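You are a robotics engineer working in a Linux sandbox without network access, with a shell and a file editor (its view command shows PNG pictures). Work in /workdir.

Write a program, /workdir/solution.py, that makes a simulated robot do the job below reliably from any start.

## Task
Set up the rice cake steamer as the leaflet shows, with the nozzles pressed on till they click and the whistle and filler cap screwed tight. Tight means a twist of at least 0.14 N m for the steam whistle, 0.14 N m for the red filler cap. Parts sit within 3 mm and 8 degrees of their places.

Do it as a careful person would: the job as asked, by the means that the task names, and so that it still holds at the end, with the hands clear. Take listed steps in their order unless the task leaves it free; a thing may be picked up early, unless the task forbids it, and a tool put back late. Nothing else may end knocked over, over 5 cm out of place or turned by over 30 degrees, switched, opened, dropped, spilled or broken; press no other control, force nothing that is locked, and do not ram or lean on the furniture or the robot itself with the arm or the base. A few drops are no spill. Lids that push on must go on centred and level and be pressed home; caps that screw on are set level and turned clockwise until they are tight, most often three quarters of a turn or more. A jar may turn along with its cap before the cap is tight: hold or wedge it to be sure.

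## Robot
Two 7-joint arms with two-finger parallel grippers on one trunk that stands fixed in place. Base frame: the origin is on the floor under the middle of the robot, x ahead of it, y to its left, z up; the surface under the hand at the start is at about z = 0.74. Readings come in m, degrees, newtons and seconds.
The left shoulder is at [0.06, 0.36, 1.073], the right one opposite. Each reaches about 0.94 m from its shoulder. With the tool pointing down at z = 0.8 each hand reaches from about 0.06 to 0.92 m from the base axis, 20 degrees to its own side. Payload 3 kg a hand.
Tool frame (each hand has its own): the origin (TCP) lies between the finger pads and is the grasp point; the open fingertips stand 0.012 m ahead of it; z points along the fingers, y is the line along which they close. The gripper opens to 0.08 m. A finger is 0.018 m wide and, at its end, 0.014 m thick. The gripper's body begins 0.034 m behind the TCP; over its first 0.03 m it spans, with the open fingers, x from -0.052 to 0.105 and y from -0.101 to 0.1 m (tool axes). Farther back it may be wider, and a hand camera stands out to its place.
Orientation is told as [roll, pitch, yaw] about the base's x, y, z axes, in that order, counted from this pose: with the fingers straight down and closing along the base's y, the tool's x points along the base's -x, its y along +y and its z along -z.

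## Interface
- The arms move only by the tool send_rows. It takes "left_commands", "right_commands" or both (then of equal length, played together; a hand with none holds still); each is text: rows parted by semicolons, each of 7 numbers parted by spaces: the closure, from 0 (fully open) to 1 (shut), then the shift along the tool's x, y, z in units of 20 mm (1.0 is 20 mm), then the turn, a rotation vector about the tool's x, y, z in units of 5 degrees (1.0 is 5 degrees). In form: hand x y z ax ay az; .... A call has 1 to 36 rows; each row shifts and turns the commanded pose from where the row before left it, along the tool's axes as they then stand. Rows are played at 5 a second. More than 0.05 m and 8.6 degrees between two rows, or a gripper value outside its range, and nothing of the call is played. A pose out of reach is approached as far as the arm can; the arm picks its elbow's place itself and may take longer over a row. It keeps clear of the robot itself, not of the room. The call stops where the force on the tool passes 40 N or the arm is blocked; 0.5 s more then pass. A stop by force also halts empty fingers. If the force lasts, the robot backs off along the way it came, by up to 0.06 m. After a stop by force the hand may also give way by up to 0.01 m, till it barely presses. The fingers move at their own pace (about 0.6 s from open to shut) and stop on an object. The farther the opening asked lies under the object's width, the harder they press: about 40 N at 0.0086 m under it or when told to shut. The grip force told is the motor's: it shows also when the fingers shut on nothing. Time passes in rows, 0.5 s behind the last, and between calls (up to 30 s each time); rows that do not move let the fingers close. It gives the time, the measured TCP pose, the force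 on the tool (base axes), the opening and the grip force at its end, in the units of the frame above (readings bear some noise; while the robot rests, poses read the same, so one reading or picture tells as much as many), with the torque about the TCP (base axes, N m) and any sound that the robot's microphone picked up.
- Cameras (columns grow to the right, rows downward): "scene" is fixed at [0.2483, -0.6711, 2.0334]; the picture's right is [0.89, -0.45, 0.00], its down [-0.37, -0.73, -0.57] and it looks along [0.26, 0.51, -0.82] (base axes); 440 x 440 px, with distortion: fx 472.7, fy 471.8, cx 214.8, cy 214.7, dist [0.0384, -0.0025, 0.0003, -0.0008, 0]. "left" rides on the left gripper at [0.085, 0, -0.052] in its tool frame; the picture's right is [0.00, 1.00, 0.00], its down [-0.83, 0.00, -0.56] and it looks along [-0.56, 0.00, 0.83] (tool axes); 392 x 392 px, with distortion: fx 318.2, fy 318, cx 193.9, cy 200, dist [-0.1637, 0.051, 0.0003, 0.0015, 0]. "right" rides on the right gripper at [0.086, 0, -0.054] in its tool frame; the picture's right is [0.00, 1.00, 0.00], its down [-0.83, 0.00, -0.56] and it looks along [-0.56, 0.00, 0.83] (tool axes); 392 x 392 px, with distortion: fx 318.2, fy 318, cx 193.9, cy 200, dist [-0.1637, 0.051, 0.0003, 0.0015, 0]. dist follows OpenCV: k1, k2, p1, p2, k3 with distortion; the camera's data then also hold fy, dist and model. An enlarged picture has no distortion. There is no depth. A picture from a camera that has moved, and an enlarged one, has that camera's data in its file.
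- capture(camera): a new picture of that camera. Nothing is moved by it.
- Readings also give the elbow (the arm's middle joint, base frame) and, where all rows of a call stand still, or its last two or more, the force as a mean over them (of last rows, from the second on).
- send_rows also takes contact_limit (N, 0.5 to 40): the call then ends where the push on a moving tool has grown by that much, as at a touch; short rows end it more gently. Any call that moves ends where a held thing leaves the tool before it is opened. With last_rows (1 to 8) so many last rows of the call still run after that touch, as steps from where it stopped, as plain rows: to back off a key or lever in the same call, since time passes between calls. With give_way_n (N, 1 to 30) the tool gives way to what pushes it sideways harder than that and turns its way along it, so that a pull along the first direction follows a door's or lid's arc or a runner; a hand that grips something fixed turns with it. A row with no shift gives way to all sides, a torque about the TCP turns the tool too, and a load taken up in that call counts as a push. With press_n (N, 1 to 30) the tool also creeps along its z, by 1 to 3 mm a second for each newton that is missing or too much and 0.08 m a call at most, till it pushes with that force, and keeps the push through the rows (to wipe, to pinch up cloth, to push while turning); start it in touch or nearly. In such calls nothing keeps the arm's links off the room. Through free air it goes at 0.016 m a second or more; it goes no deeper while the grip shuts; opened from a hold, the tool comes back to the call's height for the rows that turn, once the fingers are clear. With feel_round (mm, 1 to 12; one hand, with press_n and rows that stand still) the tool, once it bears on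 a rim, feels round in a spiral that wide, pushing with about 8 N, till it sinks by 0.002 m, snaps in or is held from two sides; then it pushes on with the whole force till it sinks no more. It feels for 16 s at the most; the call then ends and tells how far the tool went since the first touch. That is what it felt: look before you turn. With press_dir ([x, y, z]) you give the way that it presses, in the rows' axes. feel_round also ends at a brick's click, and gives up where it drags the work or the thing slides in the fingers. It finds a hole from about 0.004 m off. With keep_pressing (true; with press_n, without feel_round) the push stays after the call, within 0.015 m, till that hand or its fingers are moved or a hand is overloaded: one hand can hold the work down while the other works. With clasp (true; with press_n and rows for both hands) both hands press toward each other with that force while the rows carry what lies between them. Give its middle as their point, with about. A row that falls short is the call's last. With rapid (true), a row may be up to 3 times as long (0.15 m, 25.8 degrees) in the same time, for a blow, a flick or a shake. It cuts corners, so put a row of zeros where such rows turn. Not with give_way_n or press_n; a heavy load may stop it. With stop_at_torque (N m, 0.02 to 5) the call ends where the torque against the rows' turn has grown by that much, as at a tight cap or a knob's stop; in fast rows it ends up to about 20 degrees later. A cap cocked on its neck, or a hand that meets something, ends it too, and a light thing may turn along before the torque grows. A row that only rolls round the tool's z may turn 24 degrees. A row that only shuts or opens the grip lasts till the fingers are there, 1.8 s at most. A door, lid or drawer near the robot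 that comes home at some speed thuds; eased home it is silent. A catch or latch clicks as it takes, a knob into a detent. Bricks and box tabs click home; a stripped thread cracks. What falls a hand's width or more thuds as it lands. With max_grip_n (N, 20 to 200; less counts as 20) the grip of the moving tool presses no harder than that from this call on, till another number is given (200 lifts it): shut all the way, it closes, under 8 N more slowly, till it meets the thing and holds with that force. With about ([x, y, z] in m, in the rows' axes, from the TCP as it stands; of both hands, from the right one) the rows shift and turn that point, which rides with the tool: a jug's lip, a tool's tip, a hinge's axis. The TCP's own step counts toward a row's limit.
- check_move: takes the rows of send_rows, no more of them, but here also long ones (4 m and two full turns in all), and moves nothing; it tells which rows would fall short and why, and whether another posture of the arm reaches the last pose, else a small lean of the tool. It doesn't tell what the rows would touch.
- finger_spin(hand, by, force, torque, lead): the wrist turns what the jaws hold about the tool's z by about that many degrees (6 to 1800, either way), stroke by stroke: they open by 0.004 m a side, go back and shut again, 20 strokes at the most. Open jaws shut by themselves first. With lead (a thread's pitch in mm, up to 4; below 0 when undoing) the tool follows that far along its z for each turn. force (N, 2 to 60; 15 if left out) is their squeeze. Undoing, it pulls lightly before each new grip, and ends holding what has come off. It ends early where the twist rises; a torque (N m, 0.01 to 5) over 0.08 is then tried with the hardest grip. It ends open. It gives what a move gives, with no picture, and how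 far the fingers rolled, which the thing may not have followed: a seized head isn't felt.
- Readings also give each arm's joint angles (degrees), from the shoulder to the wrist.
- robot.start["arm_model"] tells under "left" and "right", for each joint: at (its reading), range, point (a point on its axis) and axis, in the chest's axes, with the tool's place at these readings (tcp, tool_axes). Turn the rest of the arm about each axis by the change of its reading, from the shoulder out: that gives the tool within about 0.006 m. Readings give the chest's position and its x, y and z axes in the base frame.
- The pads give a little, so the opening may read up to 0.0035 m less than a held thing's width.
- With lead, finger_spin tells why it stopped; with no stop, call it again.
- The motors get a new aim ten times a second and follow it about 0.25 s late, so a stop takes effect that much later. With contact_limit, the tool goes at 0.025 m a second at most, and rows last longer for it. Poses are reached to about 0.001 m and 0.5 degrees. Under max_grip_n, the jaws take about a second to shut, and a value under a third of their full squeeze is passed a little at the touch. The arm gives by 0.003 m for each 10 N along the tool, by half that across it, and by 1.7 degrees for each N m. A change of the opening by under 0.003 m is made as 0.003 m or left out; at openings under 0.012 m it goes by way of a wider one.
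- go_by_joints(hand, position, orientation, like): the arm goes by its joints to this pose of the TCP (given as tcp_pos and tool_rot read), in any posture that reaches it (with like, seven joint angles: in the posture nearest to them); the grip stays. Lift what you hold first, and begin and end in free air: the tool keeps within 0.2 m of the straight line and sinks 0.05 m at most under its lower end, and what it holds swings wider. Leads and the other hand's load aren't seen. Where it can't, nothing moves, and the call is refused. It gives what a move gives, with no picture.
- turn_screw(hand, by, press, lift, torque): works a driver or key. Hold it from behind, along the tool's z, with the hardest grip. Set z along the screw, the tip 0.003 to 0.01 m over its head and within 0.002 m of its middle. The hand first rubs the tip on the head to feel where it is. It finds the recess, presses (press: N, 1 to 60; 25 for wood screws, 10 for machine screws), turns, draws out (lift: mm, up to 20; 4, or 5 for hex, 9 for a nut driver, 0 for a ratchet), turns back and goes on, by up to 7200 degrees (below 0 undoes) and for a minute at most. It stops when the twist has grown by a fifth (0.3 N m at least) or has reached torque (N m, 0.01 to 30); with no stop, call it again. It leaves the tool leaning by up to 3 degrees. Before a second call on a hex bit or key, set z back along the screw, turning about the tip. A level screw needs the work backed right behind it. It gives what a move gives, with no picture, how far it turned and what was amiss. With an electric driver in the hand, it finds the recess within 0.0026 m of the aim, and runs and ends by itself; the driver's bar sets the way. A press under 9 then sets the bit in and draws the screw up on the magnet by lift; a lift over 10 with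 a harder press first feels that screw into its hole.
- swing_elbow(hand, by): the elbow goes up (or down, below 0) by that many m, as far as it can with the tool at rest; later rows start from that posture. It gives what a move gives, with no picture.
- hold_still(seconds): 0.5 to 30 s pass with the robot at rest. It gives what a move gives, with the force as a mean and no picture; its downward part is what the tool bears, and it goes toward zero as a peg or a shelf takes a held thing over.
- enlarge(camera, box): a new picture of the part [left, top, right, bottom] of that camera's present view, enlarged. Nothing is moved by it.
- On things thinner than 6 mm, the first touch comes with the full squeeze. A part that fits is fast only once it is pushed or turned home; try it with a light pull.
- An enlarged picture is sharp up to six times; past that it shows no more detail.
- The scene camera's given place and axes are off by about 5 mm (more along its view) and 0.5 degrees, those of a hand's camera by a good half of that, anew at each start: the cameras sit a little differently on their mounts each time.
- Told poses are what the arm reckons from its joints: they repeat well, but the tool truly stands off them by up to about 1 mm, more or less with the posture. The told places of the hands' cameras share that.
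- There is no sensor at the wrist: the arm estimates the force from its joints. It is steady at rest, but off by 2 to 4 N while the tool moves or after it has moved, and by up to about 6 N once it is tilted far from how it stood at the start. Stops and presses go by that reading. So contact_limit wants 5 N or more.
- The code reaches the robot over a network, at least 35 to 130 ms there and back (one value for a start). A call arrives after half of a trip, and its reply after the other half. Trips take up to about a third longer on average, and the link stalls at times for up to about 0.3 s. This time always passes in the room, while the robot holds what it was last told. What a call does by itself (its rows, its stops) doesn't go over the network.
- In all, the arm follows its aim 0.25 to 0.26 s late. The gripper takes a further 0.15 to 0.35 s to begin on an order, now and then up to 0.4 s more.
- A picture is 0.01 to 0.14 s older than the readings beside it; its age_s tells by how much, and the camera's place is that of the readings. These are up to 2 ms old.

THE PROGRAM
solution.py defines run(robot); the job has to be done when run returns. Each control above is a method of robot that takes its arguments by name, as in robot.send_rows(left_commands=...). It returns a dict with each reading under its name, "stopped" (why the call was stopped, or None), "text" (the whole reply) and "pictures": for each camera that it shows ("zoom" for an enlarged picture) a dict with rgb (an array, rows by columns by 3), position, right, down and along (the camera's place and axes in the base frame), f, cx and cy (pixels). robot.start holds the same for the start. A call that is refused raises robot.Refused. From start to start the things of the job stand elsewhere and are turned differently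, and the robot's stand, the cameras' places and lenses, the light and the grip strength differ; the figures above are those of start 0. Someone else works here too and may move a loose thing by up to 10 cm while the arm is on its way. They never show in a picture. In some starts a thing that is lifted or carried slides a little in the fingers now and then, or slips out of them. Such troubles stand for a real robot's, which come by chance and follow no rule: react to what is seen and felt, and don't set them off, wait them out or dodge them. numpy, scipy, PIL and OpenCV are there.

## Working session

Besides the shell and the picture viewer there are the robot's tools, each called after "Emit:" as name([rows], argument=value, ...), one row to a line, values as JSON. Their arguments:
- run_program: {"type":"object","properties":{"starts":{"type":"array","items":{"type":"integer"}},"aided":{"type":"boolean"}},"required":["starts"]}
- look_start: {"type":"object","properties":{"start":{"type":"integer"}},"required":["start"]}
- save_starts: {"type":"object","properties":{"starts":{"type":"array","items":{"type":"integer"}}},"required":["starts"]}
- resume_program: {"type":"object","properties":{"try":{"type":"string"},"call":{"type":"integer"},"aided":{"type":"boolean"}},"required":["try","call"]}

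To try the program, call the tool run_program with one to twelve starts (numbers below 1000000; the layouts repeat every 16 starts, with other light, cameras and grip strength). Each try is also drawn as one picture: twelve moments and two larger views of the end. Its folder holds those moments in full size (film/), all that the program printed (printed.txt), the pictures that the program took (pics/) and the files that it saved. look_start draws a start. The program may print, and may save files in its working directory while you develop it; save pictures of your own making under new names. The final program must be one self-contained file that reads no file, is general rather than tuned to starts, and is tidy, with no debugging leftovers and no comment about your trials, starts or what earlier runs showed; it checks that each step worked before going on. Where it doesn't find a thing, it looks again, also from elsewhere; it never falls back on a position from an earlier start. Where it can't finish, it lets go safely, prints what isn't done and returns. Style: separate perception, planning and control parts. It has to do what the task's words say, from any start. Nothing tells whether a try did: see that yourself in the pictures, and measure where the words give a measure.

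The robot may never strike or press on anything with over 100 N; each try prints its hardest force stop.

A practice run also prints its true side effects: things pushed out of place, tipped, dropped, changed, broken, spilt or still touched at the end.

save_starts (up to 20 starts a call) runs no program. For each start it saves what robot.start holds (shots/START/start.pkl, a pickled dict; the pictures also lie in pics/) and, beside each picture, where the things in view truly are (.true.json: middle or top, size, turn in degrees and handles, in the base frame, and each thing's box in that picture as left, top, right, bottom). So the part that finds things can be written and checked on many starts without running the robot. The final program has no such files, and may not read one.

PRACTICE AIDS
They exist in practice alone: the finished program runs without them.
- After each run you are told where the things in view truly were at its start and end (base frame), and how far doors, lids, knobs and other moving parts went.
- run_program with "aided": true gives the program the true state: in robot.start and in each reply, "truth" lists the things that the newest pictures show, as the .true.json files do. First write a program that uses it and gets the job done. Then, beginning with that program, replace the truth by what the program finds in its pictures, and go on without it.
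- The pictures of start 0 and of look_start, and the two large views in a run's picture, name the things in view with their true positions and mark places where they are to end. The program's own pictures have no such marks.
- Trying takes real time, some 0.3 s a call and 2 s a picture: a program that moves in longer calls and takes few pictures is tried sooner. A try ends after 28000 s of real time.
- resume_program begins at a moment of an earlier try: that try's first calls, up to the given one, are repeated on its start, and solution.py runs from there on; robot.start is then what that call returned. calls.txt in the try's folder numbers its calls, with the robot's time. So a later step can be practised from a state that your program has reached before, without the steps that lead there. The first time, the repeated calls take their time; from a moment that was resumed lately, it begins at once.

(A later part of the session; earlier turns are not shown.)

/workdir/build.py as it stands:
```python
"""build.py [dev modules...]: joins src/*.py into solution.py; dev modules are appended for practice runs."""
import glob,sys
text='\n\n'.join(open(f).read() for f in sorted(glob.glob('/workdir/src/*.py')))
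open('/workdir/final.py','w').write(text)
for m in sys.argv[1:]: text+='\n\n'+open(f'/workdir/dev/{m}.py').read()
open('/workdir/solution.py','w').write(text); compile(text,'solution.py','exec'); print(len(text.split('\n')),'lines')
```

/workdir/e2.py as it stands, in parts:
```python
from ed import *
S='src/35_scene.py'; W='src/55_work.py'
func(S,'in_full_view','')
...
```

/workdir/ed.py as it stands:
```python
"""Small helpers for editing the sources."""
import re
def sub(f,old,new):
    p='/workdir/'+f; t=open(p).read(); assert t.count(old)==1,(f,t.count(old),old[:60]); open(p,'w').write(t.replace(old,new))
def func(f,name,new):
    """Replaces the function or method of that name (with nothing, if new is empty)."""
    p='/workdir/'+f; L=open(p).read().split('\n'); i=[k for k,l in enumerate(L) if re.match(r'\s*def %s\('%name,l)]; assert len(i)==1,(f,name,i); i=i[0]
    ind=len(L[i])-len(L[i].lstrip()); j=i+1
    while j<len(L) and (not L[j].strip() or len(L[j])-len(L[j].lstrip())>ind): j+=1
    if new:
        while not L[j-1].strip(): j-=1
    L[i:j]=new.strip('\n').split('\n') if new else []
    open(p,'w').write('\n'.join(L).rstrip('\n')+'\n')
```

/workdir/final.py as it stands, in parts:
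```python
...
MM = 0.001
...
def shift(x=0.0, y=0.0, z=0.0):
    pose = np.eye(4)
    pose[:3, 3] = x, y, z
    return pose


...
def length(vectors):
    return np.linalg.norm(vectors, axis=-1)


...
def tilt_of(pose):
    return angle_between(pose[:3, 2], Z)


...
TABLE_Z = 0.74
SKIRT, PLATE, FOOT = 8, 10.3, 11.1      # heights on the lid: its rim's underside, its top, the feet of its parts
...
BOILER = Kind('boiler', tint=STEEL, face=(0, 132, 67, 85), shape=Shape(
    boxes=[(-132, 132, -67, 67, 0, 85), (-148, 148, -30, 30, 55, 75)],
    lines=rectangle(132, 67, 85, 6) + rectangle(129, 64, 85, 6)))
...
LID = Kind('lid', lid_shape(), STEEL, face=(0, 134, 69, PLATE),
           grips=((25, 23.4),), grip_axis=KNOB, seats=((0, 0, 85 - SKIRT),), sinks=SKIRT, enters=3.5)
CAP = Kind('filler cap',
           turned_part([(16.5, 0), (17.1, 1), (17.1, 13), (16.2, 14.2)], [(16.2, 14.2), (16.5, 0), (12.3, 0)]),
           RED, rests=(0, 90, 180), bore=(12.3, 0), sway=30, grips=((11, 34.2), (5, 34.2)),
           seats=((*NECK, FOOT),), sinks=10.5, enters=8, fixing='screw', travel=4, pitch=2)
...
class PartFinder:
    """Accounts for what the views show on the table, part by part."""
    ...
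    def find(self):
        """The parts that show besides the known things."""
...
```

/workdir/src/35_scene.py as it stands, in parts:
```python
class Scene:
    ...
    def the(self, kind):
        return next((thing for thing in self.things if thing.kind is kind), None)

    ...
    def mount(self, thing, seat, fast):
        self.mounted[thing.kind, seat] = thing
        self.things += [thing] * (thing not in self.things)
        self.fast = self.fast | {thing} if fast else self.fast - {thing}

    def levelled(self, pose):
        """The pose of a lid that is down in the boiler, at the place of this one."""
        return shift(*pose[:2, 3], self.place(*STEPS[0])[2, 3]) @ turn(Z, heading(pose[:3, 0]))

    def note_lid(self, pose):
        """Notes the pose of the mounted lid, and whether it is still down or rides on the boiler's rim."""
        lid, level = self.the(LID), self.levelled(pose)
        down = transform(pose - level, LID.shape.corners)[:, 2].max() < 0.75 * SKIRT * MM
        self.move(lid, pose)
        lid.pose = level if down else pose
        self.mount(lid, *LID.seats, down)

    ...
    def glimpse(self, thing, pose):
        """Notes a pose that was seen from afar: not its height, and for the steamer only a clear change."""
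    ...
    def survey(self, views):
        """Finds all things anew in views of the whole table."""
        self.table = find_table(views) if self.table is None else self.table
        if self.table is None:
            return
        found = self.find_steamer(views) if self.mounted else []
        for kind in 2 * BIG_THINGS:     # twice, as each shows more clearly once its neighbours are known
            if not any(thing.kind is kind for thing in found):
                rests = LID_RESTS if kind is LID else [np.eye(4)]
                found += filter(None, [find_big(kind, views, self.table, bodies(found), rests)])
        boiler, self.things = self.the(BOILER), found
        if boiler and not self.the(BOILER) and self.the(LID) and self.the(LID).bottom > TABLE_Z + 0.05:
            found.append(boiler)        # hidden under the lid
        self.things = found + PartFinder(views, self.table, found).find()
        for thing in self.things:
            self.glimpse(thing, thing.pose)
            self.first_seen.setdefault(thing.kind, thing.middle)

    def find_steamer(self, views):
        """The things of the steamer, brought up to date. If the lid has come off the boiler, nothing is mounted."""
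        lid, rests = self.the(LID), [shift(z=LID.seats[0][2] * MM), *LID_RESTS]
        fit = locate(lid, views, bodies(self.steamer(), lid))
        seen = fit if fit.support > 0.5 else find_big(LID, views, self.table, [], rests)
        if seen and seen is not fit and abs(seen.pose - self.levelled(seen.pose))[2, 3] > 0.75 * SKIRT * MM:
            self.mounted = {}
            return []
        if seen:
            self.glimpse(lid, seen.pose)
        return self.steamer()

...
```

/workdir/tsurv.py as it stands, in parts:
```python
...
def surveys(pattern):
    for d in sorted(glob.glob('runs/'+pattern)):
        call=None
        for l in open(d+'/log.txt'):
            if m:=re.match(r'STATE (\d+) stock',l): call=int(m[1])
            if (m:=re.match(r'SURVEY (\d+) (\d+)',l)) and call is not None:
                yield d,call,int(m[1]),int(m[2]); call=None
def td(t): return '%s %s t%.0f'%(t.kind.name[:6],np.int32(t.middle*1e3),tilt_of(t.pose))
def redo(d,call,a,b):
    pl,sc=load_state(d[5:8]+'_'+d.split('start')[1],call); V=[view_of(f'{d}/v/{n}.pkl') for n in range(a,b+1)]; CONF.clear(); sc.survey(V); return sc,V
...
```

```bash
cd /workdir && cat src/42_plan.py
```

```text
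@dataclass
class Grasp:
    tool: np.ndarray
    hold: np.ndarray    # the thing's pose in the tool's frame
    width: float        # of the thing between the shut pads
    opening: float      # of the fingers on their way down
    cost: float
    side: str = ''


@dataclass
class Transfer:
    thing: Thing = None
    grasp: Grasp = None
    goals: tuple = ()   # the thing's poses that would do, the easiest first
    cost: float = np.inf
    ending: str = 'set down'    # or 'mount', or 'slide' for a thing that is not lifted


PLAY = 9 * MM       # how much wider than a thing the fingers open
SPINS = range(0, 360, 15)
# Ever more thorough searches for a grasp. Each tries turns round the thing, leans of the hand, shifts (mm) of
# the pads off the thing's axis, and slopes of the line along which the fingers close.
SEARCHES = ((SPINS, (0, -8, 8, -16, 16, -26, 26, -38, 38, 46, 54), (0,), (0,)),
            (np.arange(0, 360, 7.5), range(-40, 56, 5), (0, -3.5, 3.5), (0,)),
            (np.arange(0, 360, 7.5), range(-30, 51, 8), (0, -3.5, 3.5), (-8, 8)))


def tool_at(point, closing, lean, offset, width, floor):
    """The tool with its pads round the point, or as near as the floor lets the fingertips."""
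    up = unit(Z - closing * closing[2])
    tool = shift(*point)
    tool[:3, :3] = np.c_[np.cross(closing, up), closing, up]
    tool = tool @ FINGERS_DOWN @ shift(offset * MM) @ turn(Y, lean) @ shift(z=-PAD_MIDDLE)
    lowest = tool[2, 3] - np.abs(tool[2, :3]) @ (9 * MM, (width + PLAY) / 2 + 14 * MM, 12.3 * MM)
    return shift(z=max(floor + 2.5 * MM - lowest, 0)) @ tool


def grip_lines(thing, spins):
    """The level lines along which the fingers can close on the thing: across its axis, or from end to end.

    Each is (the thing's pose, spun to match; point; direction; width; cost).
    """
    kind, pose = thing.kind, thing.pose
    level = np.cross(Z, pose[:3, 2])
    if length(level) > (0.25 if kind is LID else 0.1):
        spins = heading(level @ pose[:3, :3]) + np.array([-90, 90])
    for spin in spins:
        spun = pose @ shift(*np.multiply(kind.grip_axis, MM)) @ turn(Z, spin)
        for rank, (height, width) in enumerate(np.multiply(kind.grips, MM)):
            cost = 2 * abs(np.sin(np.radians(spin))) if kind is LID else rank
            yield pose if kind is LID else spun, transform(spun, height * Z), spun[:3, 1], width, cost
        along = np.cross(spun[:3, 1], Z)
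        ends = (transform(pose, kind.shape.corners) - thing.middle) @ along
        if abs(tilt_of(pose) - 90) < 12 and np.ptp(ends) + PLAY < FULL_OPENING + 2 * MM:
            middle = thing.middle + along * (ends.min() + ends.max()) / 2
            for angle in (0, -45, 45) if kind.bore else (0,):       # a hollow part is held by its wall
                wall = transform(turn(along, angle), (kind.bore[0] + 1 if kind.bore else 0) * MM * Z)
                yield spun, middle + wall, along, round(np.ptp(ends), 4), 3 + abs(angle) / 45


def grasps(thing, spins=SPINS, leans=(0,), offsets=(0,), slopes=(0,)):
    """The ways to take the thing, with the hand leaning about the line along which its fingers close.

    On a lying rod they may close aslant, as they swing it square.
    """
    shape = thing.kind.shape
    surface = transform(thing.pose, shape.surface(3 * MM))
    floor = thing.bottom
    for line, lean, offset in itertools.product(grip_lines(thing, spins), leans, offsets):
        pose, point, closing, width, cost = line
        tool, opening = tool_at(point, closing, lean, offset, width, floor), min(width + PLAY, FULL_OPENING)
        hold = inverse(tool) @ pose
        if point[2] < floor + 4.5 * MM or not hand_clears(thing.kind, tuple(np.round(hold, 4).flat), width):
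            continue
        rod = tilt_of(pose) > 75 and shape.radius > 1.6 * width
        for slant, slope in itertools.product((0, -20, 20, -35, 35, -50, 50) if rod else (0,), slopes):
            if slant or slope:
                skewed = unit(transform(turn(Z, slant), closing) + np.radians(slope) * Z)
                tool = tool_at(point, skewed, lean, offset, width, floor)
                near = transform(inverse(tool), surface)
                reach = np.abs(near[np.abs(near @ np.cross(tool[2, :3], Y)) < 16 * MM, 1]).max()
                opening = np.ceil((2 * reach + PLAY) / 0.002) * 0.002
            if opening <= FULL_OPENING and pads_cover(transform(inverse(tool), surface), width):
                yield Grasp(tool, hold, width, opening, cost + abs(slant) / 9 + abs(offset) / 3 + abs(slope) / 2)


def pads_cover(points, width):
    """Whether a thing with these points (in the tool's frame) has its full width well inside the pads' edges."""
    inside = points[(np.abs(points[:, 0]) < 7 * MM) & (np.abs(points[:, 2] - 2.5 * MM) < 5.7 * MM), 1]
    return len(inside) > 0 and np.ptp(inside) > 0.9 * width


@functools.lru_cache(maxsize=256)
def hand_clears(kind, hold, width):
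    """Whether the hand touches the thing that it holds with nothing but its pads."""
    points = transform(inverse(np.reshape(hold, (4, 4))), hand_points(width + 2 * MM))
    near = length(points - kind.shape.middle) < kind.shape.radius + 5 * MM
    return np.all(kind.shape.distance(points[near]) > 0.5 * MM)


def come_to_rest(kind, pose):
    """The pose that a thing takes when it is let go on the table in this one."""
    if tilt_of(pose) <= kind.sway + 1:
        return shift(*pose[:2, 3], TABLE_Z) @ turn(Z, heading(pose[:3, 0]))
    settling = min((rest - tilt_of(pose) for rest in kind.rests), key=abs)
    pose = nudged(pose, np.r_[0, 0, 0, np.radians(settling) * unit(np.cross(Z, pose[:3, 2]))])
    return shift(z=TABLE_Z - Thing(kind, pose).bottom) @ pose


def cheapest(choices, default=Transfer()):
    return min(choices, key=lambda choice: choice.cost, default=default)


class Planner:
    """Chooses what is carried next, by which hand and in which grasp."""
    EASY = 4.5      # the cost up to which a grasp needs no second thought
    DETOUR = 3      # the cost of setting something down on the way
    LONG_WAY = 30   # the cost of a way to the seat that needs more than one such detour
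    SLIDE = 0.03    # how far the steamer is slid to make room
    DROP = 6 * MM   # how far over the table a low thing may be let go, if the fingertips touch first

    def __init__(self, chains, scene):
        self.chains, self.scene = chains, scene
        self.shunned = []       # tool poses that have led to trouble

    def costs(self, sides, relief, poses, openings):
        """The poses' costs for each of the arms, raised where a like pose has led to trouble."""
        alike = [sum(np.allclose(pose, other, atol=(0.35, 0.35, 0.35, 0.015)) for other in self.shunned)
                 for pose in poses]
        return pose_costs([self.chains[side] for side in sides], relief, poses, openings) + 1.5 * np.array(alike)

    def relief(self, *left_out):
        return Relief(self.scene.table, [thing for thing in self.scene.things if thing not in left_out])

    def picks(self, thing, relief):
        """The grasps that an arm has room for, the easiest first."""
        picks = []
        for search in SEARCHES:
            options = list(grasps(thing, *search))
            costs = self.costs(self.chains, relief, [g.tool for g in options], [g.opening for g in options])
            picks += [replace(grasp, side=side, cost=grasp.cost + cost) for side, row in zip(self.chains, costs)
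                      for grasp, cost in zip(options, row) if cost < np.inf]
            if sum(pick.cost < self.EASY or search is not SEARCHES[0] for pick in picks) > 3:
                break
        return sorted(picks, key=lambda pick: pick.cost)

    def put(self, thing, grasp, goals, relief):
        """The transfer of a thing that is held in this grasp."""
        tools = [goal @ inverse(grasp.hold) for goal in goals]
        costs = self.costs([grasp.side], relief, tools, grasp.width + PLAY)[0]
        return Transfer(thing, grasp, [goals[i] for i in np.argsort(costs)], grasp.cost + costs.min(initial=np.inf))

    def transfer(self, thing, picks, goals, relief):
        """The easiest way to bring a thing to one of the goals."""
        best, tried = Transfer(), set()
        for grasp in itertools.takewhile(lambda grasp: grasp.cost + 1 < best.cost, picks):
            hold = (grasp.side, *np.round(grasp.hold, 3).flat)
            if hold not in tried:
                tried.add(hold)
                best = cheapest([best, self.put(thing, grasp, goals, relief)])
        return best

    def grasp_in_place(self, kind, pose, relief):
        """The easiest grasp from straight above of a part on its seat, or None."""
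        options = [grasp for grasp in grasps(Thing(kind, pose)) if not grasp.cost]
        costs = self.costs(self.chains, relief, [g.tool for g in options], options[0].opening)
        return cheapest([replace(grasp, side=side, cost=cost) for side, row in zip(self.chains, costs)
                         for grasp, cost in zip(options, row) if cost < np.inf], None)

    def first_in_reach(self, side, poses, opening, *left_out):
        costs = pose_costs([self.chains[side]], self.relief(*left_out), poses, opening)[0]
        return next((pose for pose, cost in zip(poses, costs) if cost < np.inf), poses[-1])

    def vantage(self, grasp):
        """A pose from which the hand's camera overlooks the place of the grasp: a high, upright one if that can be."""
        yaw = self.chains[grasp.side].lean_and_yaw(grasp.tool)[1]
        upright = shift(*grasp.tool[:3, 3]) @ turn(Z, yaw) @ FINGERS_DOWN
        poses = [shift(z=height) @ pose for height in (0.16, 0.11, 0.06) for pose in (upright, grasp.tool)]
        return self.first_in_reach(grasp.side, poses, FULL_OPENING)

    def hover(self, thing, grasp, tool):
        """A pose over that of the tool, from which the camera sees both the held part and its seat."""
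        height = (thing.kind.sinks + (85 if thing.kind is LID else 35)) * MM
        poses = [shift(*-back * tool[:2, 2], height) @ tool for back in (0.05, 0)]
        return self.first_in_reach(grasp.side, poses, grasp.width, thing)

    def over_steamer(self):
        """The arm and the pose from which a hand's camera looks down on all the seats."""
        lid = self.scene.the(LID).pose
        poses = [lid @ turn(Z, spin) @ shift(0.04, 0, 0.27) @ turn(Y, 20) @ FINGERS_DOWN for spin in SPINS]
        costs = self.costs(self.chains, self.relief(), poses, FULL_OPENING)
        arm, best = np.unravel_index(costs.argmin(), costs.shape)
        return list(self.chains)[arm], poses[best]

    def seat_goals(self, kind, seat):
        """The poses of a part on its seat. The lid goes on so that its two threads can be reached."""
        place = self.scene.place(kind, seat)
        if kind is not LID:
            return [place @ turn(Z, spin) for spin in SPINS]
        goals, relief = [place, place @ turn(Z, 180)], self.relief(self.scene.the(LID))
        return [goal for goal in goals
                if all(self.grasp_in_place(part, goal @ shift(*np.multiply(part.seats[0], MM)), relief)
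                       for part in (CAP, WHISTLE))] or goals

    def table_goals(self, kind, tilt, relief):
        """Poses of a tilted thing at free places. A thing that stays lying is laid so that it can be stood up."""
        rest = shift(z=TABLE_Z + self.DROP * (kind is CAP or abs(tilt) > kind.sway)) @ resting(kind.shape, tilt)
        spots, surface = relief.free_spots(self.chains.values(), kind.shape.radius), kind.shape.surface(6 * MM)
        goals = [shift(*spot) @ turn(Z, bearing) @ rest for spot in spots for bearing in SPINS[::2]]
        goals = [goal for goal in goals if relief.room(transform(goal, surface) + MM * Z) > 7]
        righting = [grasp for grasp in grasps(Thing(kind, rest), leans=(-26,)) if grasp.hold[2, 2] < 0.2]
        if abs(tilt) <= kind.sway or not goals or not righting:
            return goals
        grasp = min(righting, key=lambda grasp: grasp.cost + grasp.hold[2, 2])
        tools = [goal @ inverse(rest) @ grasp.tool for goal in goals]
        costs = self.costs(self.chains, relief, tools, grasp.opening).min(0)
        return [goal for goal, cost in zip(goals, costs) if cost <= costs.min() + 1]

    def staging(self, thing, picks, relief):
        """A transfer to a free place on the table, where the thing then stands as nearly upright as can be."""
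        kind = thing.kind
        standing = [np.linspace(-kind.sway, kind.sway, 5 if kind.sway > 20 else 3)] if kind.sway else []
        lying = [(-tilt, tilt) for rest in kind.rests[1:] for tilt in (rest, rest + 8)]
        for tilts in standing + lying if picks else ():
            options = [self.transfer(thing, picks, self.table_goals(kind, tilt, relief), relief) for tilt in tilts]
            best = cheapest(replace(option, cost=option.cost + 2 * bool(tilt)) for option, tilt in zip(options, tilts))
            if best.thing:
                return best
        return Transfer()

    def laying_down(self, thing, grasp, goals):
        """A transfer of a held thing to the table: to one of the goals, else as for staging, else at any tilt."""
        relief = self.relief(thing)
        best = self.transfer(thing, [grasp], goals, relief)
        best = best if best.thing else self.staging(thing, [grasp], relief)
        return best if best.thing else cheapest(
            self.transfer(thing, [grasp], self.table_goals(thing.kind, tilt, relief), relief) for tilt in SPINS)

    def relief_round(self, thing, seat, *ignored):
        """The relief for bringing a thing to the seat. The fingers may touch the nozzle that it goes onto."""
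        bearer = self.scene.bearer(thing.kind, seat)
        return self.relief(thing, *ignored, bearer if bearer.kind is NOZZLE else None)

    def mounting(self, thing, grasp, seat):
        """The transfer of a held part to its seat."""
        return self.put(thing, grasp, self.seat_goals(thing.kind, seat), self.relief_round(thing, seat))

    def toward_seat(self, thing, seat, ignored=()):
        """The first transfer on the thing's easiest way to the seat, with the cost of the whole way.

        A lying part with two like ends is stood up first, so that it can be seen which end is up. A part that can
        only be taken awkwardly is better set down and taken again, as it may lie askew in the fingers.
        """
        kind, relief = thing.kind, self.relief_round(thing, seat, *ignored)
        picks, goals = self.picks(thing, relief), self.seat_goals(kind, seat)
        doubtful = kind.bore and tilt_of(thing.pose) > 45
        direct = Transfer() if doubtful else replace(self.transfer(thing, picks, goals, relief), ending='mount')
        if direct.thing and direct.grasp.cost > 2 * self.EASY:
            direct.cost += direct.grasp.cost - self.EASY
        staging = Transfer() if direct.cost < 2 * self.EASY else self.staging(thing, picks, relief)
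        if staging.thing:
            staged = Thing(kind, come_to_rest(kind, staging.goals[0]))
            onward = self.transfer(staged, self.picks(staged, relief), goals, relief).cost
            righted = tilt_of(staged.pose) < tilt_of(thing.pose) - 20
            freed = length(staged.middle - thing.middle) > 0.05
            staging.cost += self.DETOUR + min(onward, self.LONG_WAY + (0 if righted else 10 if freed else np.inf))
        return cheapest([direct, staging])

    def clearing(self, thing, seat):
        """A transfer that takes one of the parts which hem the thing in to a free place. The pusher goes last."""
        near = [other for other in self.scene.loose(*PARTS) if 0 < length(other.middle - thing.middle) < 0.5]
        for movable in [other for other in near if other.kind is not PUSHER], near:
            while movable and (wish := self.toward_seat(thing, seat, movable)).thing:
                limb = self.limb_points(wish.grasp)
                in_way = [other for other in movable if Relief(self.scene.table, [other]).room(limb) < 7]
                transfer = cheapest(map(self.aside, in_way))
                if transfer.thing or not in_way:
                    return replace(transfer, cost=transfer.cost + self.DETOUR + wish.cost)
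                movable = [other for other in movable if other not in in_way]
        return Transfer()

    def limb_points(self, grasp):
        balls = self.chains[grasp.side].postures(grasp.tool[None])[1][0]
        return np.vstack([transform(grasp.tool, hand_points(grasp.opening)), arm_points(balls)])

    def aside(self, thing):
        thing = self.scene.topmost(thing)
        relief = self.relief(thing)
        return self.staging(thing, self.picks(thing, relief), relief)

    def sliding(self, thing):
        """A transfer that slides the steamer, by the lid's knob, a little away from a thing that it hems in."""
        scene = self.scene
        lid, boiler, relief = scene.the(LID), scene.the(BOILER), self.relief(thing, *scene.steamer())
        walls = transform(boiler.pose, BOILER.shape.surface(6 * MM))
        if not scene.mounted or thing.bottom > lid.bottom or length(walls - thing.middle).min() > 0.1:
            return Transfer()
        away = heading(walls[length(walls - thing.middle).argmin()] - thing.middle)
        moves = [shift(*transform(turn(Z, away + aside), self.SLIDE * X)) for aside in (0, -25, 25, -50, 50)]
        goals = [move @ lid.pose for move in moves if relief.room(transform(move, walls) + 3 * MM * Z) > 1
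                 and length(transform(move, boiler.middle) - scene.first_seen[BOILER]) < 1.4 * self.SLIDE]
        return replace(self.transfer(lid, self.picks(lid, self.relief(lid)), goals[:1], relief), ending='slide')

    def settling(self):
        """A transfer that slides a lid which rides on the boiler's rim toward its low side, where it drops in."""
        lid, relief = self.scene.the(LID), self.relief(*self.scene.steamer())
        goal = shift(*self.SLIDE / 2 * unit(lid.pose[:2, 2])) @ lid.pose
        return replace(self.transfer(lid, self.picks(lid, self.relief(lid)), [goal], relief), ending='slide')

    def next_transfer(self, things, seat):
        """What to carry next so that one of the things gets to the seat. What lies loose on the lid goes first."""
        strays = [thing for thing in self.scene.loose(*PARTS) if thing.bottom > TABLE_Z + 0.06]
        best = cheapest(self.toward_seat(stray, seat) if stray.kind is things[0].kind else self.aside(stray)
                        for stray in strays)
        if best.thing:
            return best
        bare = [thing for thing in things if self.scene.topmost(thing) is thing]
        best = cheapest(self.toward_seat(thing, seat) for thing in bare) if bare else self.aside(things[0])
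        if best.cost > self.LONG_WAY or best.grasp.cost > self.EASY + self.DETOUR:
            best = cheapest([best, *(self.clearing(thing, seat) for thing in bare)])
        return best if best.thing else self.sliding(things[0])


def post(x, y, lean, yaw=0):
    return shift(x, y, TABLE_Z + 0.43) @ turn(Z, yaw) @ turn(Y, lean) @ FINGERS_DOWN


# Tool poses from which the hands' cameras see the whole table between them, and where an idle hand waits.
LOOKOUTS = {'left': [post(0.48, 0.24, 30), post(0.67, 0.22, 15), post(0.68, 0.54, 15), post(0.48, 0.55, 30)],
            'right': [post(0.48, -0.08, 30), post(0.65, -0.10, 15), post(0.68, -0.40, 15), post(0.48, -0.40, 30)]}
OTHER_LOOKOUTS = {
    'left': [post(0.36, 0.30, 32), post(0.76, 0.34, 0), post(0.72, 0.62, 0, 25), post(0.45, 0.66, 30, 30)],
    'right': [post(0.36, -0.05, 32), post(0.66, 0.02, 0), post(0.76, -0.28, 0), post(0.38, -0.35, 32, -20)]}
PARKED = {'left': post(0.36, 0.50, 10), 'right': post(0.36, -0.40, 10)}
```

```bash
cd /workdir && sed -n 40,140p runs/035_start95/log.txt | grep -v "^  #" | cut -c1-220; cat sf.py | head -40
```

```text
STATE 793 lid 0 cpu 249 real 804
    locate whistle [17] s0.46 n151 [-4.8 3.0 -0.2](0.0 -0.0 0.5)
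PLAN lid [634.4 81.8 845.4] t1 mount left lean1 op32 c1.4/2.9
    locate boiler [18, 19, 20] s0.68 n169 [-1.9 -3.3 1.3](0.1 0.0 -0.3)
    locate lid [21] s0.71 n252 [1.1 -1.9 0.1](-0.6 0.0 -0.2)
    locate lid [22] s0.70 n98 [-0.3 0.4 -0.2](-0.2 -0.2 -0.1)
    locate lid [21, 22] s0.68 n345 [-0.0 0.2 -0.1](-0.2 -0.1 0.0)
    locate_held lid [23] s0.70 n110 [0.1 0.3 -0.2](0.9 -0.2 0.0)
    locate_held lid [24] s0.72 n104 [0.1 0.0 -0.1](0.0 0.0 0.0)
INSERT lid True [2.5 2.9 -3.1](-0.0 -0.3 1.7) lean1
    locate lid [25] s0.70 n245 [0.3 -0.1 -2.3](-0.4 0.2 -0.0)
TROUBLE do the lid does not sit where it should
STATE 854 stock cpu 255 real 895
SURVEY 26 33 missing ['filler cap'] changed []
SURVEY 26 41 missing ['filler cap'] changed []
STATE 952 lid 0 cpu 491 real 1237
PLAN lid [605.9 86.5 840.3] t0 mount left lean0 op32 c1.4/2.9
    locate boiler [43, 44, 45] s0.00 n0 [0.0 0.0 0.0](0.0 0.0 0.0)
TROUBLE do the boiler is not where it was
STATE 984 stock cpu 494 real 1282
"""sf.py RUN views... [raw] [s=scale] [c=cols]: draws the saved views with the fits made in them to tmp/a.png"""
import sys; sys.path.insert(0,'dev')
from off import *
KK={k.name:k for k in (*BIG_THINGS,*PARTS)}
def run_dir(r): return sorted(glob.glob(f'/workdir/runs/{r}*' if '_' not in r else '/workdir/runs/%s_start%s'%tuple(r.split('_'))))[0]
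def fits_of(d):
    out=[]; f=open(d+'/fits.pkl','rb')
    while True:
        try: out.append(pickle.load(f))
        except EOFError: return out
if __name__=='__main__':
    d=run_dir(sys.argv[1]); F=fits_of(d); ims=[]; opt=dict(a.split('=') for a in sys.argv if '=' in a); S=int(opt.get('s',500))
    for n in [int(a) for a in sys.argv[2:] if a.isdigit()]:
        v=view_of(f'{d}/v/{n}.pkl'); mine={(f['kind'],tuple(np.round(f['pose'][:2,3]*50))):f for f in F if n in f['views']}.values()
        ims.append(draw(v,[] if 'raw' in sys.argv else [(KK[f['kind']].shape,f['pose']) for f in mine],S/v.size[0],gamma=.8,text=str(n)))
    mont(ims,'tmp/a.png',min(len(ims),int(opt.get('c',3))))
```

```bash
cd /workdir && cat > tmp/e.py <<'EOF'
from ed import *
sub('src/35_scene.py','''        boiler, self.things = self.the(BOILER), found
        if boiler and not self.the(BOILER) and self.the(LID) and self.the(LID).bottom > TABLE_Z + 0.05:
            found.append(boiler)        # hidden under the lid
        self.things = found + PartFinder(views, self.table, found).find()
''','''        boiler, self.things = self.the(BOILER), found
        if boiler and not self.mounted and self.the(LID) and self.the(LID).bottom > TABLE_Z + 0.05:
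            self.things += [boiler] * (not self.the(BOILER))        # hidden under the lid
            self.note_covered_boiler()
        self.things += PartFinder(views, self.table, self.things).find()
''')
sub('src/35_scene.py','''        if seen and seen is not fit and abs(seen.pose - self.levelled(seen.pose))[2, 3] > 0.75 * SKIRT * MM:
''','''        if seen and seen is not fit and not self.at_seat_height(seen.pose):
''')
sub('src/35_scene.py','''    def note_lid(self, pose):
''','''    def at_seat_height(self, pose):
        return abs(pose - self.levelled(pose))[2, 3] < 0.75 * SKIRT * MM

    def note_covered_boiler(self):
        """Notes a lid that seems to have dropped into the boiler as mounted, though not yet as fast."""
        lid, boiler = self.the(LID), self.the(BOILER)
        if self.at_seat_height(lid.pose) and tilt_of(lid.pose) < 5 and length((lid.pose - boiler.pose)[:2, 3]) < 0.015:
            lid.pose = self.levelled(lid.pose)
            boiler.pose = lid.pose @ shift(z=-LID.seats[0][2] * MM)
            self.mount(lid, *LID.seats, False)

    def note_lid(self, pose):
''')
EOF
cp tmp/e.py e_tmp.py && python3 e_tmp.py && rm e_tmp.py && python3 build.py trace && awk 'length>120' src/*.py; cat > t38.py <<'EOF'
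from tsurv import *
for d,call,a,b in surveys('035*'):
    if a in (1,26,46) and b-a==7:
        t0=time.process_time(); sc,V=redo(d,call,a,b)
        print(call,a,b,[k.name for k,s in sc.mounted],[td(t) for t in sc.things if t.kind in (LID,BOILER,CAP)],'%.0f'%(time.process_time()-t0),flush=True)
EOF
export OMP_NUM_THREADS=1 OPENBLAS_NUM_THREADS=1; time python3 t38.py
```

```text
2383 lines
695 1 8 [] ['lid [634  82 845] t1', 'boiler [607  85 783] t0'] 151
854 26 33 ['lid'] ['lid [607  85 839] t0', 'boiler [607  85 782] t0'] 81
984 46 53 ['lid'] ['lid [607  86 838] t0', 'boiler [607  86 782] t0'] 74
real	5m13.324s
user	4m54.078s
sys	0m11.130s
```

```bash
cd /workdir && cat > e_tmp.py <<'EOF'
from ed import *
sub('src/35_scene.py','''        lid, boiler = self.the(LID), self.the(BOILER)
        if self.at_seat''','''        lid, boiler = self.the(LID), self.the(BOILER)
        self.glimpse(boiler, boiler.pose)
        if self.at_seat''')
EOF
python3 e_tmp.py && rm e_tmp.py && python3 build.py trace && cat tmp/upto.txt tmp/resume.txt; grep -n STATE runs/034_start87/log.txt | cut -c1-100 | head -40; cat dev/upto.py
```

```text
2384 lines
nozzle
034_start95 695 x
1:STATE 0 stock cpu 0 real 0
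25:STATE 58 lid 0 cpu 11 real 64
62:STATE 115 filler cap 0 cpu 16 real 135
127:STATE 179 whistle 0 cpu 19 real 288
196:STATE 247 nozzle 0 cpu 43 real 477
226:STATE 275 nozzle 1 cpu 49 real 523
255:STATE 303 nozzle 2 cpu 54 real 565
284:STATE 331 nozzle 3 cpu 59 real 613
316:STATE 362 strainer 0 cpu 67 real 674
344:STATE 389 strainer 1 cpu 75 real 718
374:STATE 418 strainer 2 cpu 82 real 781
407:STATE 450 strainer 3 cpu 95 real 864
440:STATE 482 mould 0 cpu 106 real 934
472:STATE 513 mould 1 cpu 109 real 996
502:STATE 542 mould 2 cpu 112 real 1041
529:STATE 568 mould 3 cpu 115 real 1080
556:STATE 594 pusher 0 cpu 117 real 1116
575:STATE 613 stock cpu 119 real 1135
636:STATE 741 pusher 0 cpu 129 real 1253
639:STATE 742 stock cpu 129 real 1254
700:STATE 870 pusher 0 cpu 138 real 1352
703:STATE 871 stock cpu 138 real 1353
766:STATE 999 pusher 0 cpu 148 real 1453
769:STATE 1000 stock cpu 148 real 1454
830:STATE 1128 pusher 0 cpu 158 real 1551
833:STATE 1129 stock cpu 158 real 1552
894:STATE 1257 pusher 0 cpu 168 real 1649
897:STATE 1258 stock cpu 168 real 1651
959:STATE 1386 end cpu 178 real 1751
_ns=Job.next_step
def _next(self):
    s=_ns(self)
    if s and s[0] is KK[open('/workdir/tmp/upto.txt').read().strip()]: raise SystemExit
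    return s
Job.next_step=_next
_run=run
def run(robot):
    try: _run(robot)
    except SystemExit: pass
```

```bash
cd /workdir && echo "034_start87 613 x" > tmp/resume.txt; ls runs/034_start87 | head
```

```text
calls.txt
film
film.png
fits.pkl
log.txt
pics
printed.txt
solution.py
v
```

Emit:
resume_program(try="034_start87", call=613)

```text
start 87: the program ran to its end; ended at 1104 s after 112 calls; force stops 0; side effects: none; picture: runs/036_start87/film.png
truly, at the start (base frame, m): steamer boiler middle [0.637, 0.097, 0.782], turned -87.0 degrees; steamer lid middle [0.816, 0.493, 0.76], turned -164.0 degrees; cake strainer middle [0.802, 0.09, 0.748], turned 72.0 degrees; bamboo mould middle [0.742, -0.127, 0.776], turned 166.0 degrees; cake strainer middle [0.476, -0.284, 0.748], turned 153.0 degrees; bamboo mould middle [0.399, 0.009, 0.776], turned 178.0 degrees; cake strainer middle [0.75, -0.058, 0.748], turned 129.0 degrees; bamboo mould middle [0.473, -0.033, 0.776], turned 96.0 degrees; cake strainer middle [0.622, -0.414, 0.748], turned 67.0 degrees; bamboo mould middle [0.553, -0.347, 0.776], turned 87.0 degrees; cake pusher middle [0.673, -0.351, 0.803], turned -89.0 degrees; steam nozzle middle [0.519, 0.154, 0.749], turned -78.0 degrees; steam nozzle middle [0.511, 0.342, 0.749], turned 54.0 degrees; steam nozzle middle [0.689, 0.305, 0.749], turned -94.0 degrees; steam whistle middle [0.498, 0.081, 0.75], turned 120.0 degrees; red filler cap middle [0.799, -0.201, 0.747], turned 123.0 degrees
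truly, at the end (base frame, m): steamer boiler middle [0.637, 0.096, 0.782], turned -87.0 degrees; steamer lid middle [0.637, 0.097, 0.837], turned -87.0 degrees; cake strainer middle [0.606, 0.065, 0.848], turned -135.0 degrees; bamboo mould middle [0.603, 0.125, 0.868], turned -146.0 degrees; cake strainer middle [0.604, 0.126, 0.848], turned 81.0 degrees; bamboo mould middle [0.607, 0.066, 0.868], turned 150.0 degrees; cake strainer middle [0.611, 0.005, 0.848], turned 49.0 degrees; bamboo mould middle [0.6, 0.185, 0.868], turned -66.0 degrees; bamboo mould middle [0.61, 0.004, 0.868], turned 99.0 degrees; cake pusher middle [0.679, -0.008, 0.887], turned -107.0 degrees; steam nozzle middle [0.61, 0.005, 0.837], turned 17.0 degrees; steam nozzle middle [0.604, 0.125, 0.837], turned 166.0 degrees; steam nozzle middle [0.607, 0.065, 0.837], turned 116.0 degrees; steam nozzle middle [0.6, 0.185, 0.837], turned 12.0 degrees; steam whistle middle [0.674, 0.044, 0.858], turned -76.0 degrees; red filler cap middle [0.665, 0.189, 0.835], turned -173.0 degrees
The steamer is set up.
```

```bash
cd /workdir && echo "034_start95 695 x" > tmp/resume.txt; python3 build.py trace upto; grep -E "STATE|TROUBLE|PLAN|INSERT" runs/036_start87/log.txt | cut -c1-200
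```

```text
2396 lines
STATE 613 stock cpu 1 real 966
STATE 680 pusher 0 cpu 11 real 1030
PLAN pusher [666.5 -276.3 771.7] t88 mount right lean26 op27 c3.6/10.2
INSERT pusher True [0.3 0.2 -2.0](0.2 0.0 -0.1) lean62
STATE 725 end cpu 16 real 1106
```

Emit:
resume_program(try="034_start95", call=695)

```text
start 95: the program ran to its end; ended at 2070 s after 1028 calls; force stops 0; side effects: none; picture: runs/037_start95/film.png
truly, at the start (base frame, m): steamer boiler middle [0.608, 0.086, 0.782], turned -179.0 degrees; steamer lid middle [0.679, 0.566, 0.76], turned 68.0 degrees; cake strainer middle [0.588, -0.22, 0.748], turned -15.0 degrees; bamboo mould middle [0.564, -0.052, 0.776], turned 89.0 degrees; cake strainer middle [0.783, -0.203, 0.748], turned 177.0 degrees; bamboo mould middle [0.552, -0.378, 0.776], turned -147.0 degrees; cake strainer middle [0.482, -0.115, 0.748], turned -40.0 degrees; bamboo mould middle [0.412, -0.164, 0.776], turned 33.0 degrees; cake strainer middle [0.507, -0.275, 0.748], turned -2.0 degrees; bamboo mould middle [0.83, -0.27, 0.776], turned -162.0 degrees; cake pusher middle [0.666, -0.33, 0.803], turned -88.0 degrees; steam nozzle middle [0.595, 0.256, 0.749], turned 110.0 degrees; steam nozzle middle [0.701, 0.231, 0.749], turned -102.0 degrees; steam nozzle middle [0.753, 0.347, 0.749], turned -97.0 degrees; steam nozzle middle [0.588, 0.359, 0.749], turned -76.0 degrees; steam whistle middle [0.714, -0.045, 0.75], turned 44.0 degrees
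truly, at the end (base frame, m): steamer boiler middle [0.608, 0.085, 0.782], turned -179.0 degrees; steamer lid middle [0.605, 0.084, 0.842], turned -179.0 degrees; cake strainer middle [0.588, -0.22, 0.748], turned -15.0 degrees; bamboo mould middle [0.564, -0.052, 0.776], turned 89.0 degrees; cake strainer middle [0.783, -0.203, 0.748], turned 177.0 degrees; bamboo mould middle [0.552, -0.378, 0.776], turned -147.0 degrees; cake strainer middle [0.482, -0.115, 0.748], turned -40.0 degrees; bamboo mould middle [0.412, -0.164, 0.776], turned 33.0 degrees; cake strainer middle [0.507, -0.275, 0.748], turned -2.0 degrees; bamboo mould middle [0.353, 0.2, 0.776], turned -92.0 degrees; cake pusher middle [0.392, -0.288, 0.748], turned 44.0 degrees; steam nozzle middle [0.595, 0.256, 0.749], turned 110.0 degrees; steam nozzle middle [0.701, 0.231, 0.749], turned -102.0 degrees; steam nozzle middle [0.753, 0.347, 0.749], turned -97.0 degrees; steam nozzle middle [0.588, 0.359, 0.749], turned -76.0 degrees; steam whistle middle [0.716, -0.047, 0.75], turned -23.0 degrees
Trouble with the filler cap: no filler cap is to be seen.
Trouble with the lid: the boiler is not where it was.
Trouble with the lid: the filler cap is not where it was.
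Trouble with the lid: the boiler is not where it was.
Trouble with the lid: the filler cap is not where it was.
Trouble with the lid: the boiler is not where it was.
Trouble with the lid: the filler cap is not where it was.
Not done: lid (the filler cap is not where it was).
Not done: filler cap (no filler cap is to be seen).
Not done: whistle (it was not got to).
Not done: nozzle 1 (it was not got to).
Not done: nozzle 2 (it was not got to).
Not done: nozzle 3 (it was not got to).
Not done: nozzle 4 (it was not got to).
Not done: strainer 1 (it was not got to).
Not done: strainer 2 (it was not got to).
Not done: strainer 3 (it was not got to).
Not done: strainer 4 (it was not got to).
Not done: mould 1 (it was not got to).
Not done: mould 2 (it was not got to).
Not done: mould 3 (it was not got to).
Not done: mould 4 (it was not got to).
Not done: pusher (it was not got to).
```

```bash
cd /workdir && grep -v "^  #" runs/037_start95/log.txt | cut -c1-230 | head -90
```

```text
STATE 695 stock cpu 0 real 0
    locate lid [1, 2, 3, 4, 5, 6, 7, 8] s0.22 n1639 [3.2 -2.2 0.3](-0.4 0.4 0.0)
SURVEY 1 8 missing ['filler cap'] changed ['lid [634.7 82.0 846.3] t1']
SURVEY 1 16 missing ['filler cap'] changed []
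STATE 793 lid 0 cpu 270 real 362
PLAN lid [634.2 82.3 845.2] t0 mount left lean0 op32 c1.4/2.8
    locate boiler [18, 19, 20] s0.62 n170 [-1.9 -3.0 1.2](0.1 0.0 -0.3)
    locate lid [21] s0.71 n249 [1.6 -2.3 -0.2](-0.3 0.1 -0.3)
    locate lid [22] s0.70 n105 [-0.2 0.1 0.2](-0.2 -0.1 -0.2)
    locate lid [21, 22] s0.72 n355 [-0.1 0.1 0.1](-0.2 0.0 -0.1)
    locate_held lid [23] s0.72 n106 [0.0 0.3 0.3](0.9 0.2 0.3)
    locate_held lid [24] s0.70 n108 [-0.1 0.1 0.1](0.1 -0.0 -0.1)
INSERT lid True [0.3 1.3 2.0](0.1 0.1 0.2) lean1
    locate lid [25] s0.71 n256 [-0.0 -0.4 1.9](-0.3 1.8 0.3)
STATE 849 filler cap 0 cpu 275 real 429
TROUBLE do no filler cap is to be seen
STATE 850 stock cpu 275 real 430
    locate lid [26, 27, 28, 29, 30, 31, 32, 33] s0.38 n1636 [0.6 -0.5 0.7](-0.3 0.9 -0.2)
SURVEY 26 33 missing ['filler cap'] changed []
    locate lid [26, 27, 28, 29, 30, 31, 32, 33, 35, 36, 37, 38, 39, 40, 41, 42] s0.44 n2356 [1.5 -0.4 0.8](-0.2 0.0 0.2)
SURVEY 26 42 missing [] changed ['filler cap [687.6 51.8 851.4] t90']
STATE 958 lid 0 cpu 572 real 830
    locate filler cap [43] s0.40 n122 [5.2 -1.9 0.1](-0.0 0.1 -8.6)
PLAN filler cap [692.8 50.0 851.4] t90 set down left lean16 op43 c4.7/11.8
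    locate filler cap [44] s0.79 n107 [-1.2 1.5 -5.2](166.5 38.6 -33.2)
PLAN lid [603.8 84.1 844.2] t2 mount left lean0 op32 c1.4/3.0
    locate boiler [46, 47, 48] s0.23 n40 [0.2 0.0 0.0](-0.0 0.0 0.6)
TROUBLE do the boiler is not where it was
STATE 997 stock cpu 587 real 901
SURVEY 49 56 missing ['filler cap'] changed []
SURVEY 49 64 missing [] changed ['filler cap [688.9 51.6 851.9] t90']
STATE 1095 lid 0 cpu 794 real 1198
    locate pusher [65] s0.46 n81 [2.0 2.0 -0.1](-0.0 -0.0 4.9)
    locate whistle [65] s0.60 n146 [-0.2 -1.6 -0.2](0.0 -0.0 0.6)
    locate filler cap [65] s0.22 n174 [4.2 6.0 -0.5](-0.0 0.0 -16.0)
GONE 65 ['filler cap [688.9 51.6 851.9] t90']
PLAN filler cap [688.9 51.6 851.9] t90 set down left lean26 op43 c4.3/10.6
    locate filler cap [66] s0.17 n208 [5.5 -3.1 -0.5](0.0 -0.1 -12.2)
TROUBLE do the filler cap is not where it was
STATE 1106 stock cpu 809 real 1249
SURVEY 67 74 missing ['filler cap'] changed []
DRIFT 79 0.07 deg 1.46 mm
SURVEY 67 82 missing [] changed ['filler cap [689.8 52.4 851.4] t90']
STATE 1204 lid 0 cpu 1028 real 1561
    locate filler cap [83] s0.44 n135 [1.7 -2.4 0.2](-0.0 0.0 -7.5)
PLAN filler cap [691.5 50.0 851.4] t90 set down left lean0 op43 c2.1/10.6
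    locate filler cap [84] s0.77 n132 [0.9 0.6 -4.6](-139.5 -93.7 62.1)
PLAN lid [603.6 83.7 844.2] t2 mount left lean1 op32 c2.5/4.0
    locate boiler [86, 87, 88] s0.00 n0 [0.0 0.0 0.0](0.0 0.0 0.0)
TROUBLE do the boiler is not where it was
STATE 1246 stock cpu 1049 real 1655
DRIFT 94 0.12 deg 1.24 mm
SURVEY 89 96 missing ['filler cap'] changed ['lid [603.5 84.6 838.0] t0']
    locate lid [89, 90, 91, 92, 93, 94, 95, 96, 98, 99, 100, 101, 102, 103, 104, 105] s0.48 n2350 [0.2 0.2 2.0](0.7 0.4 0.1)
SURVEY 89 105 missing [] changed ['filler cap [688.1 50.8 851.3] t90']
STATE 1354 lid 0 cpu 1368 real 2083
    locate pusher [106] s0.53 n86 [-2.3 0.6 -0.0](0.0 0.0 0.3)
    locate whistle [106] s0.58 n144 [0.6 -1.7 0.0](0.0 -0.0 0.2)
    locate filler cap [106] s0.29 n119 [7.3 1.8 -0.8](0.0 -0.0 12.8)
GONE 106 ['filler cap [688.1 50.8 851.3] t90']
PLAN filler cap [688.1 50.8 851.3] t90 set down left lean0 op43 c2.2/10.6
    locate filler cap [107] s0.72 n138 [6.1 1.0 -4.0](143.9 79.1 38.1)
REVERSED filler cap [694.2 51.8 847.3] t64 107
    locate filler cap [108] s0.16 n198 [6.5 6.9 0.3](-0.1 0.1 14.5)
GONE 108 ['filler cap [694.2 51.8 847.3] t116']
TROUBLE do the filler cap is not where it was
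STATE 1372 stock cpu 1383 real 2136
SURVEY 109 116 missing ['filler cap'] changed []
SURVEY 109 124 missing [] changed ['filler cap [688.7 52.2 851.2] t90']
STATE 1470 lid 0 cpu 1578 real 2414
    locate pusher [125] s0.49 n96 [-1.0 -1.0 0.5](-0.0 -0.0 0.4)
    locate whistle [125] s0.59 n142 [-0.3 -1.0 0.0](0.0 -0.0 -0.0)
    locate filler cap [125] s0.26 n119 [7.1 1.2 -0.5](0.0 -0.1 2.0)
GONE 125 ['filler cap [688.7 52.2 851.2] t90']
PLAN filler cap [688.7 52.2 851.2] t90 set down left lean16 op43 c3.5/10.6
    locate filler cap [126] s0.86 n94 [9.4 2.6 -6.3](147.8 90.4 48.5)
PLAN lid [605.4 83.3 844.0] t2 mount left lean1 op32 c2.5/4.0
    locate boiler [128, 129, 130] s0.04 n53 [-0.2 -0.0 -0.0](-0.0 -0.0 0.2)
TROUBLE do the boiler is not where it was
STATE 1509 stock cpu 1598 real 2486
SURVEY 131 138 missing ['filler cap'] changed []
SURVEY 131 146 missing [] changed ['filler cap [687.6 51.0 851.2] t90']
STATE 1607 lid 0 cpu 1807 real 2772
    locate whistle [147] s0.57 n148 [0.1 -1.2 -0.2](-0.0 0.0 0.5)
    locate filler cap [147] s0.30 n122 [7.4 6.8 -0.1](0.0 -0.0 -15.2)
GONE 147 ['filler cap [687.6 51.0 851.2] t90']
PLAN filler cap [687.6 51.0 851.2] t90 set down left lean0 op43 c2.2/10.6
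    locate filler cap [148] s0.71 n138 [6.5 1.3 -4.2](-153.6 -52.2 -37.1)
REVERSED filler cap [694.1 52.2 847.0] t64 148
    locate whistle [149] s0.58 n146 [-0.3 0.5 -0.3](0.0 -0.0 -0.1)
```

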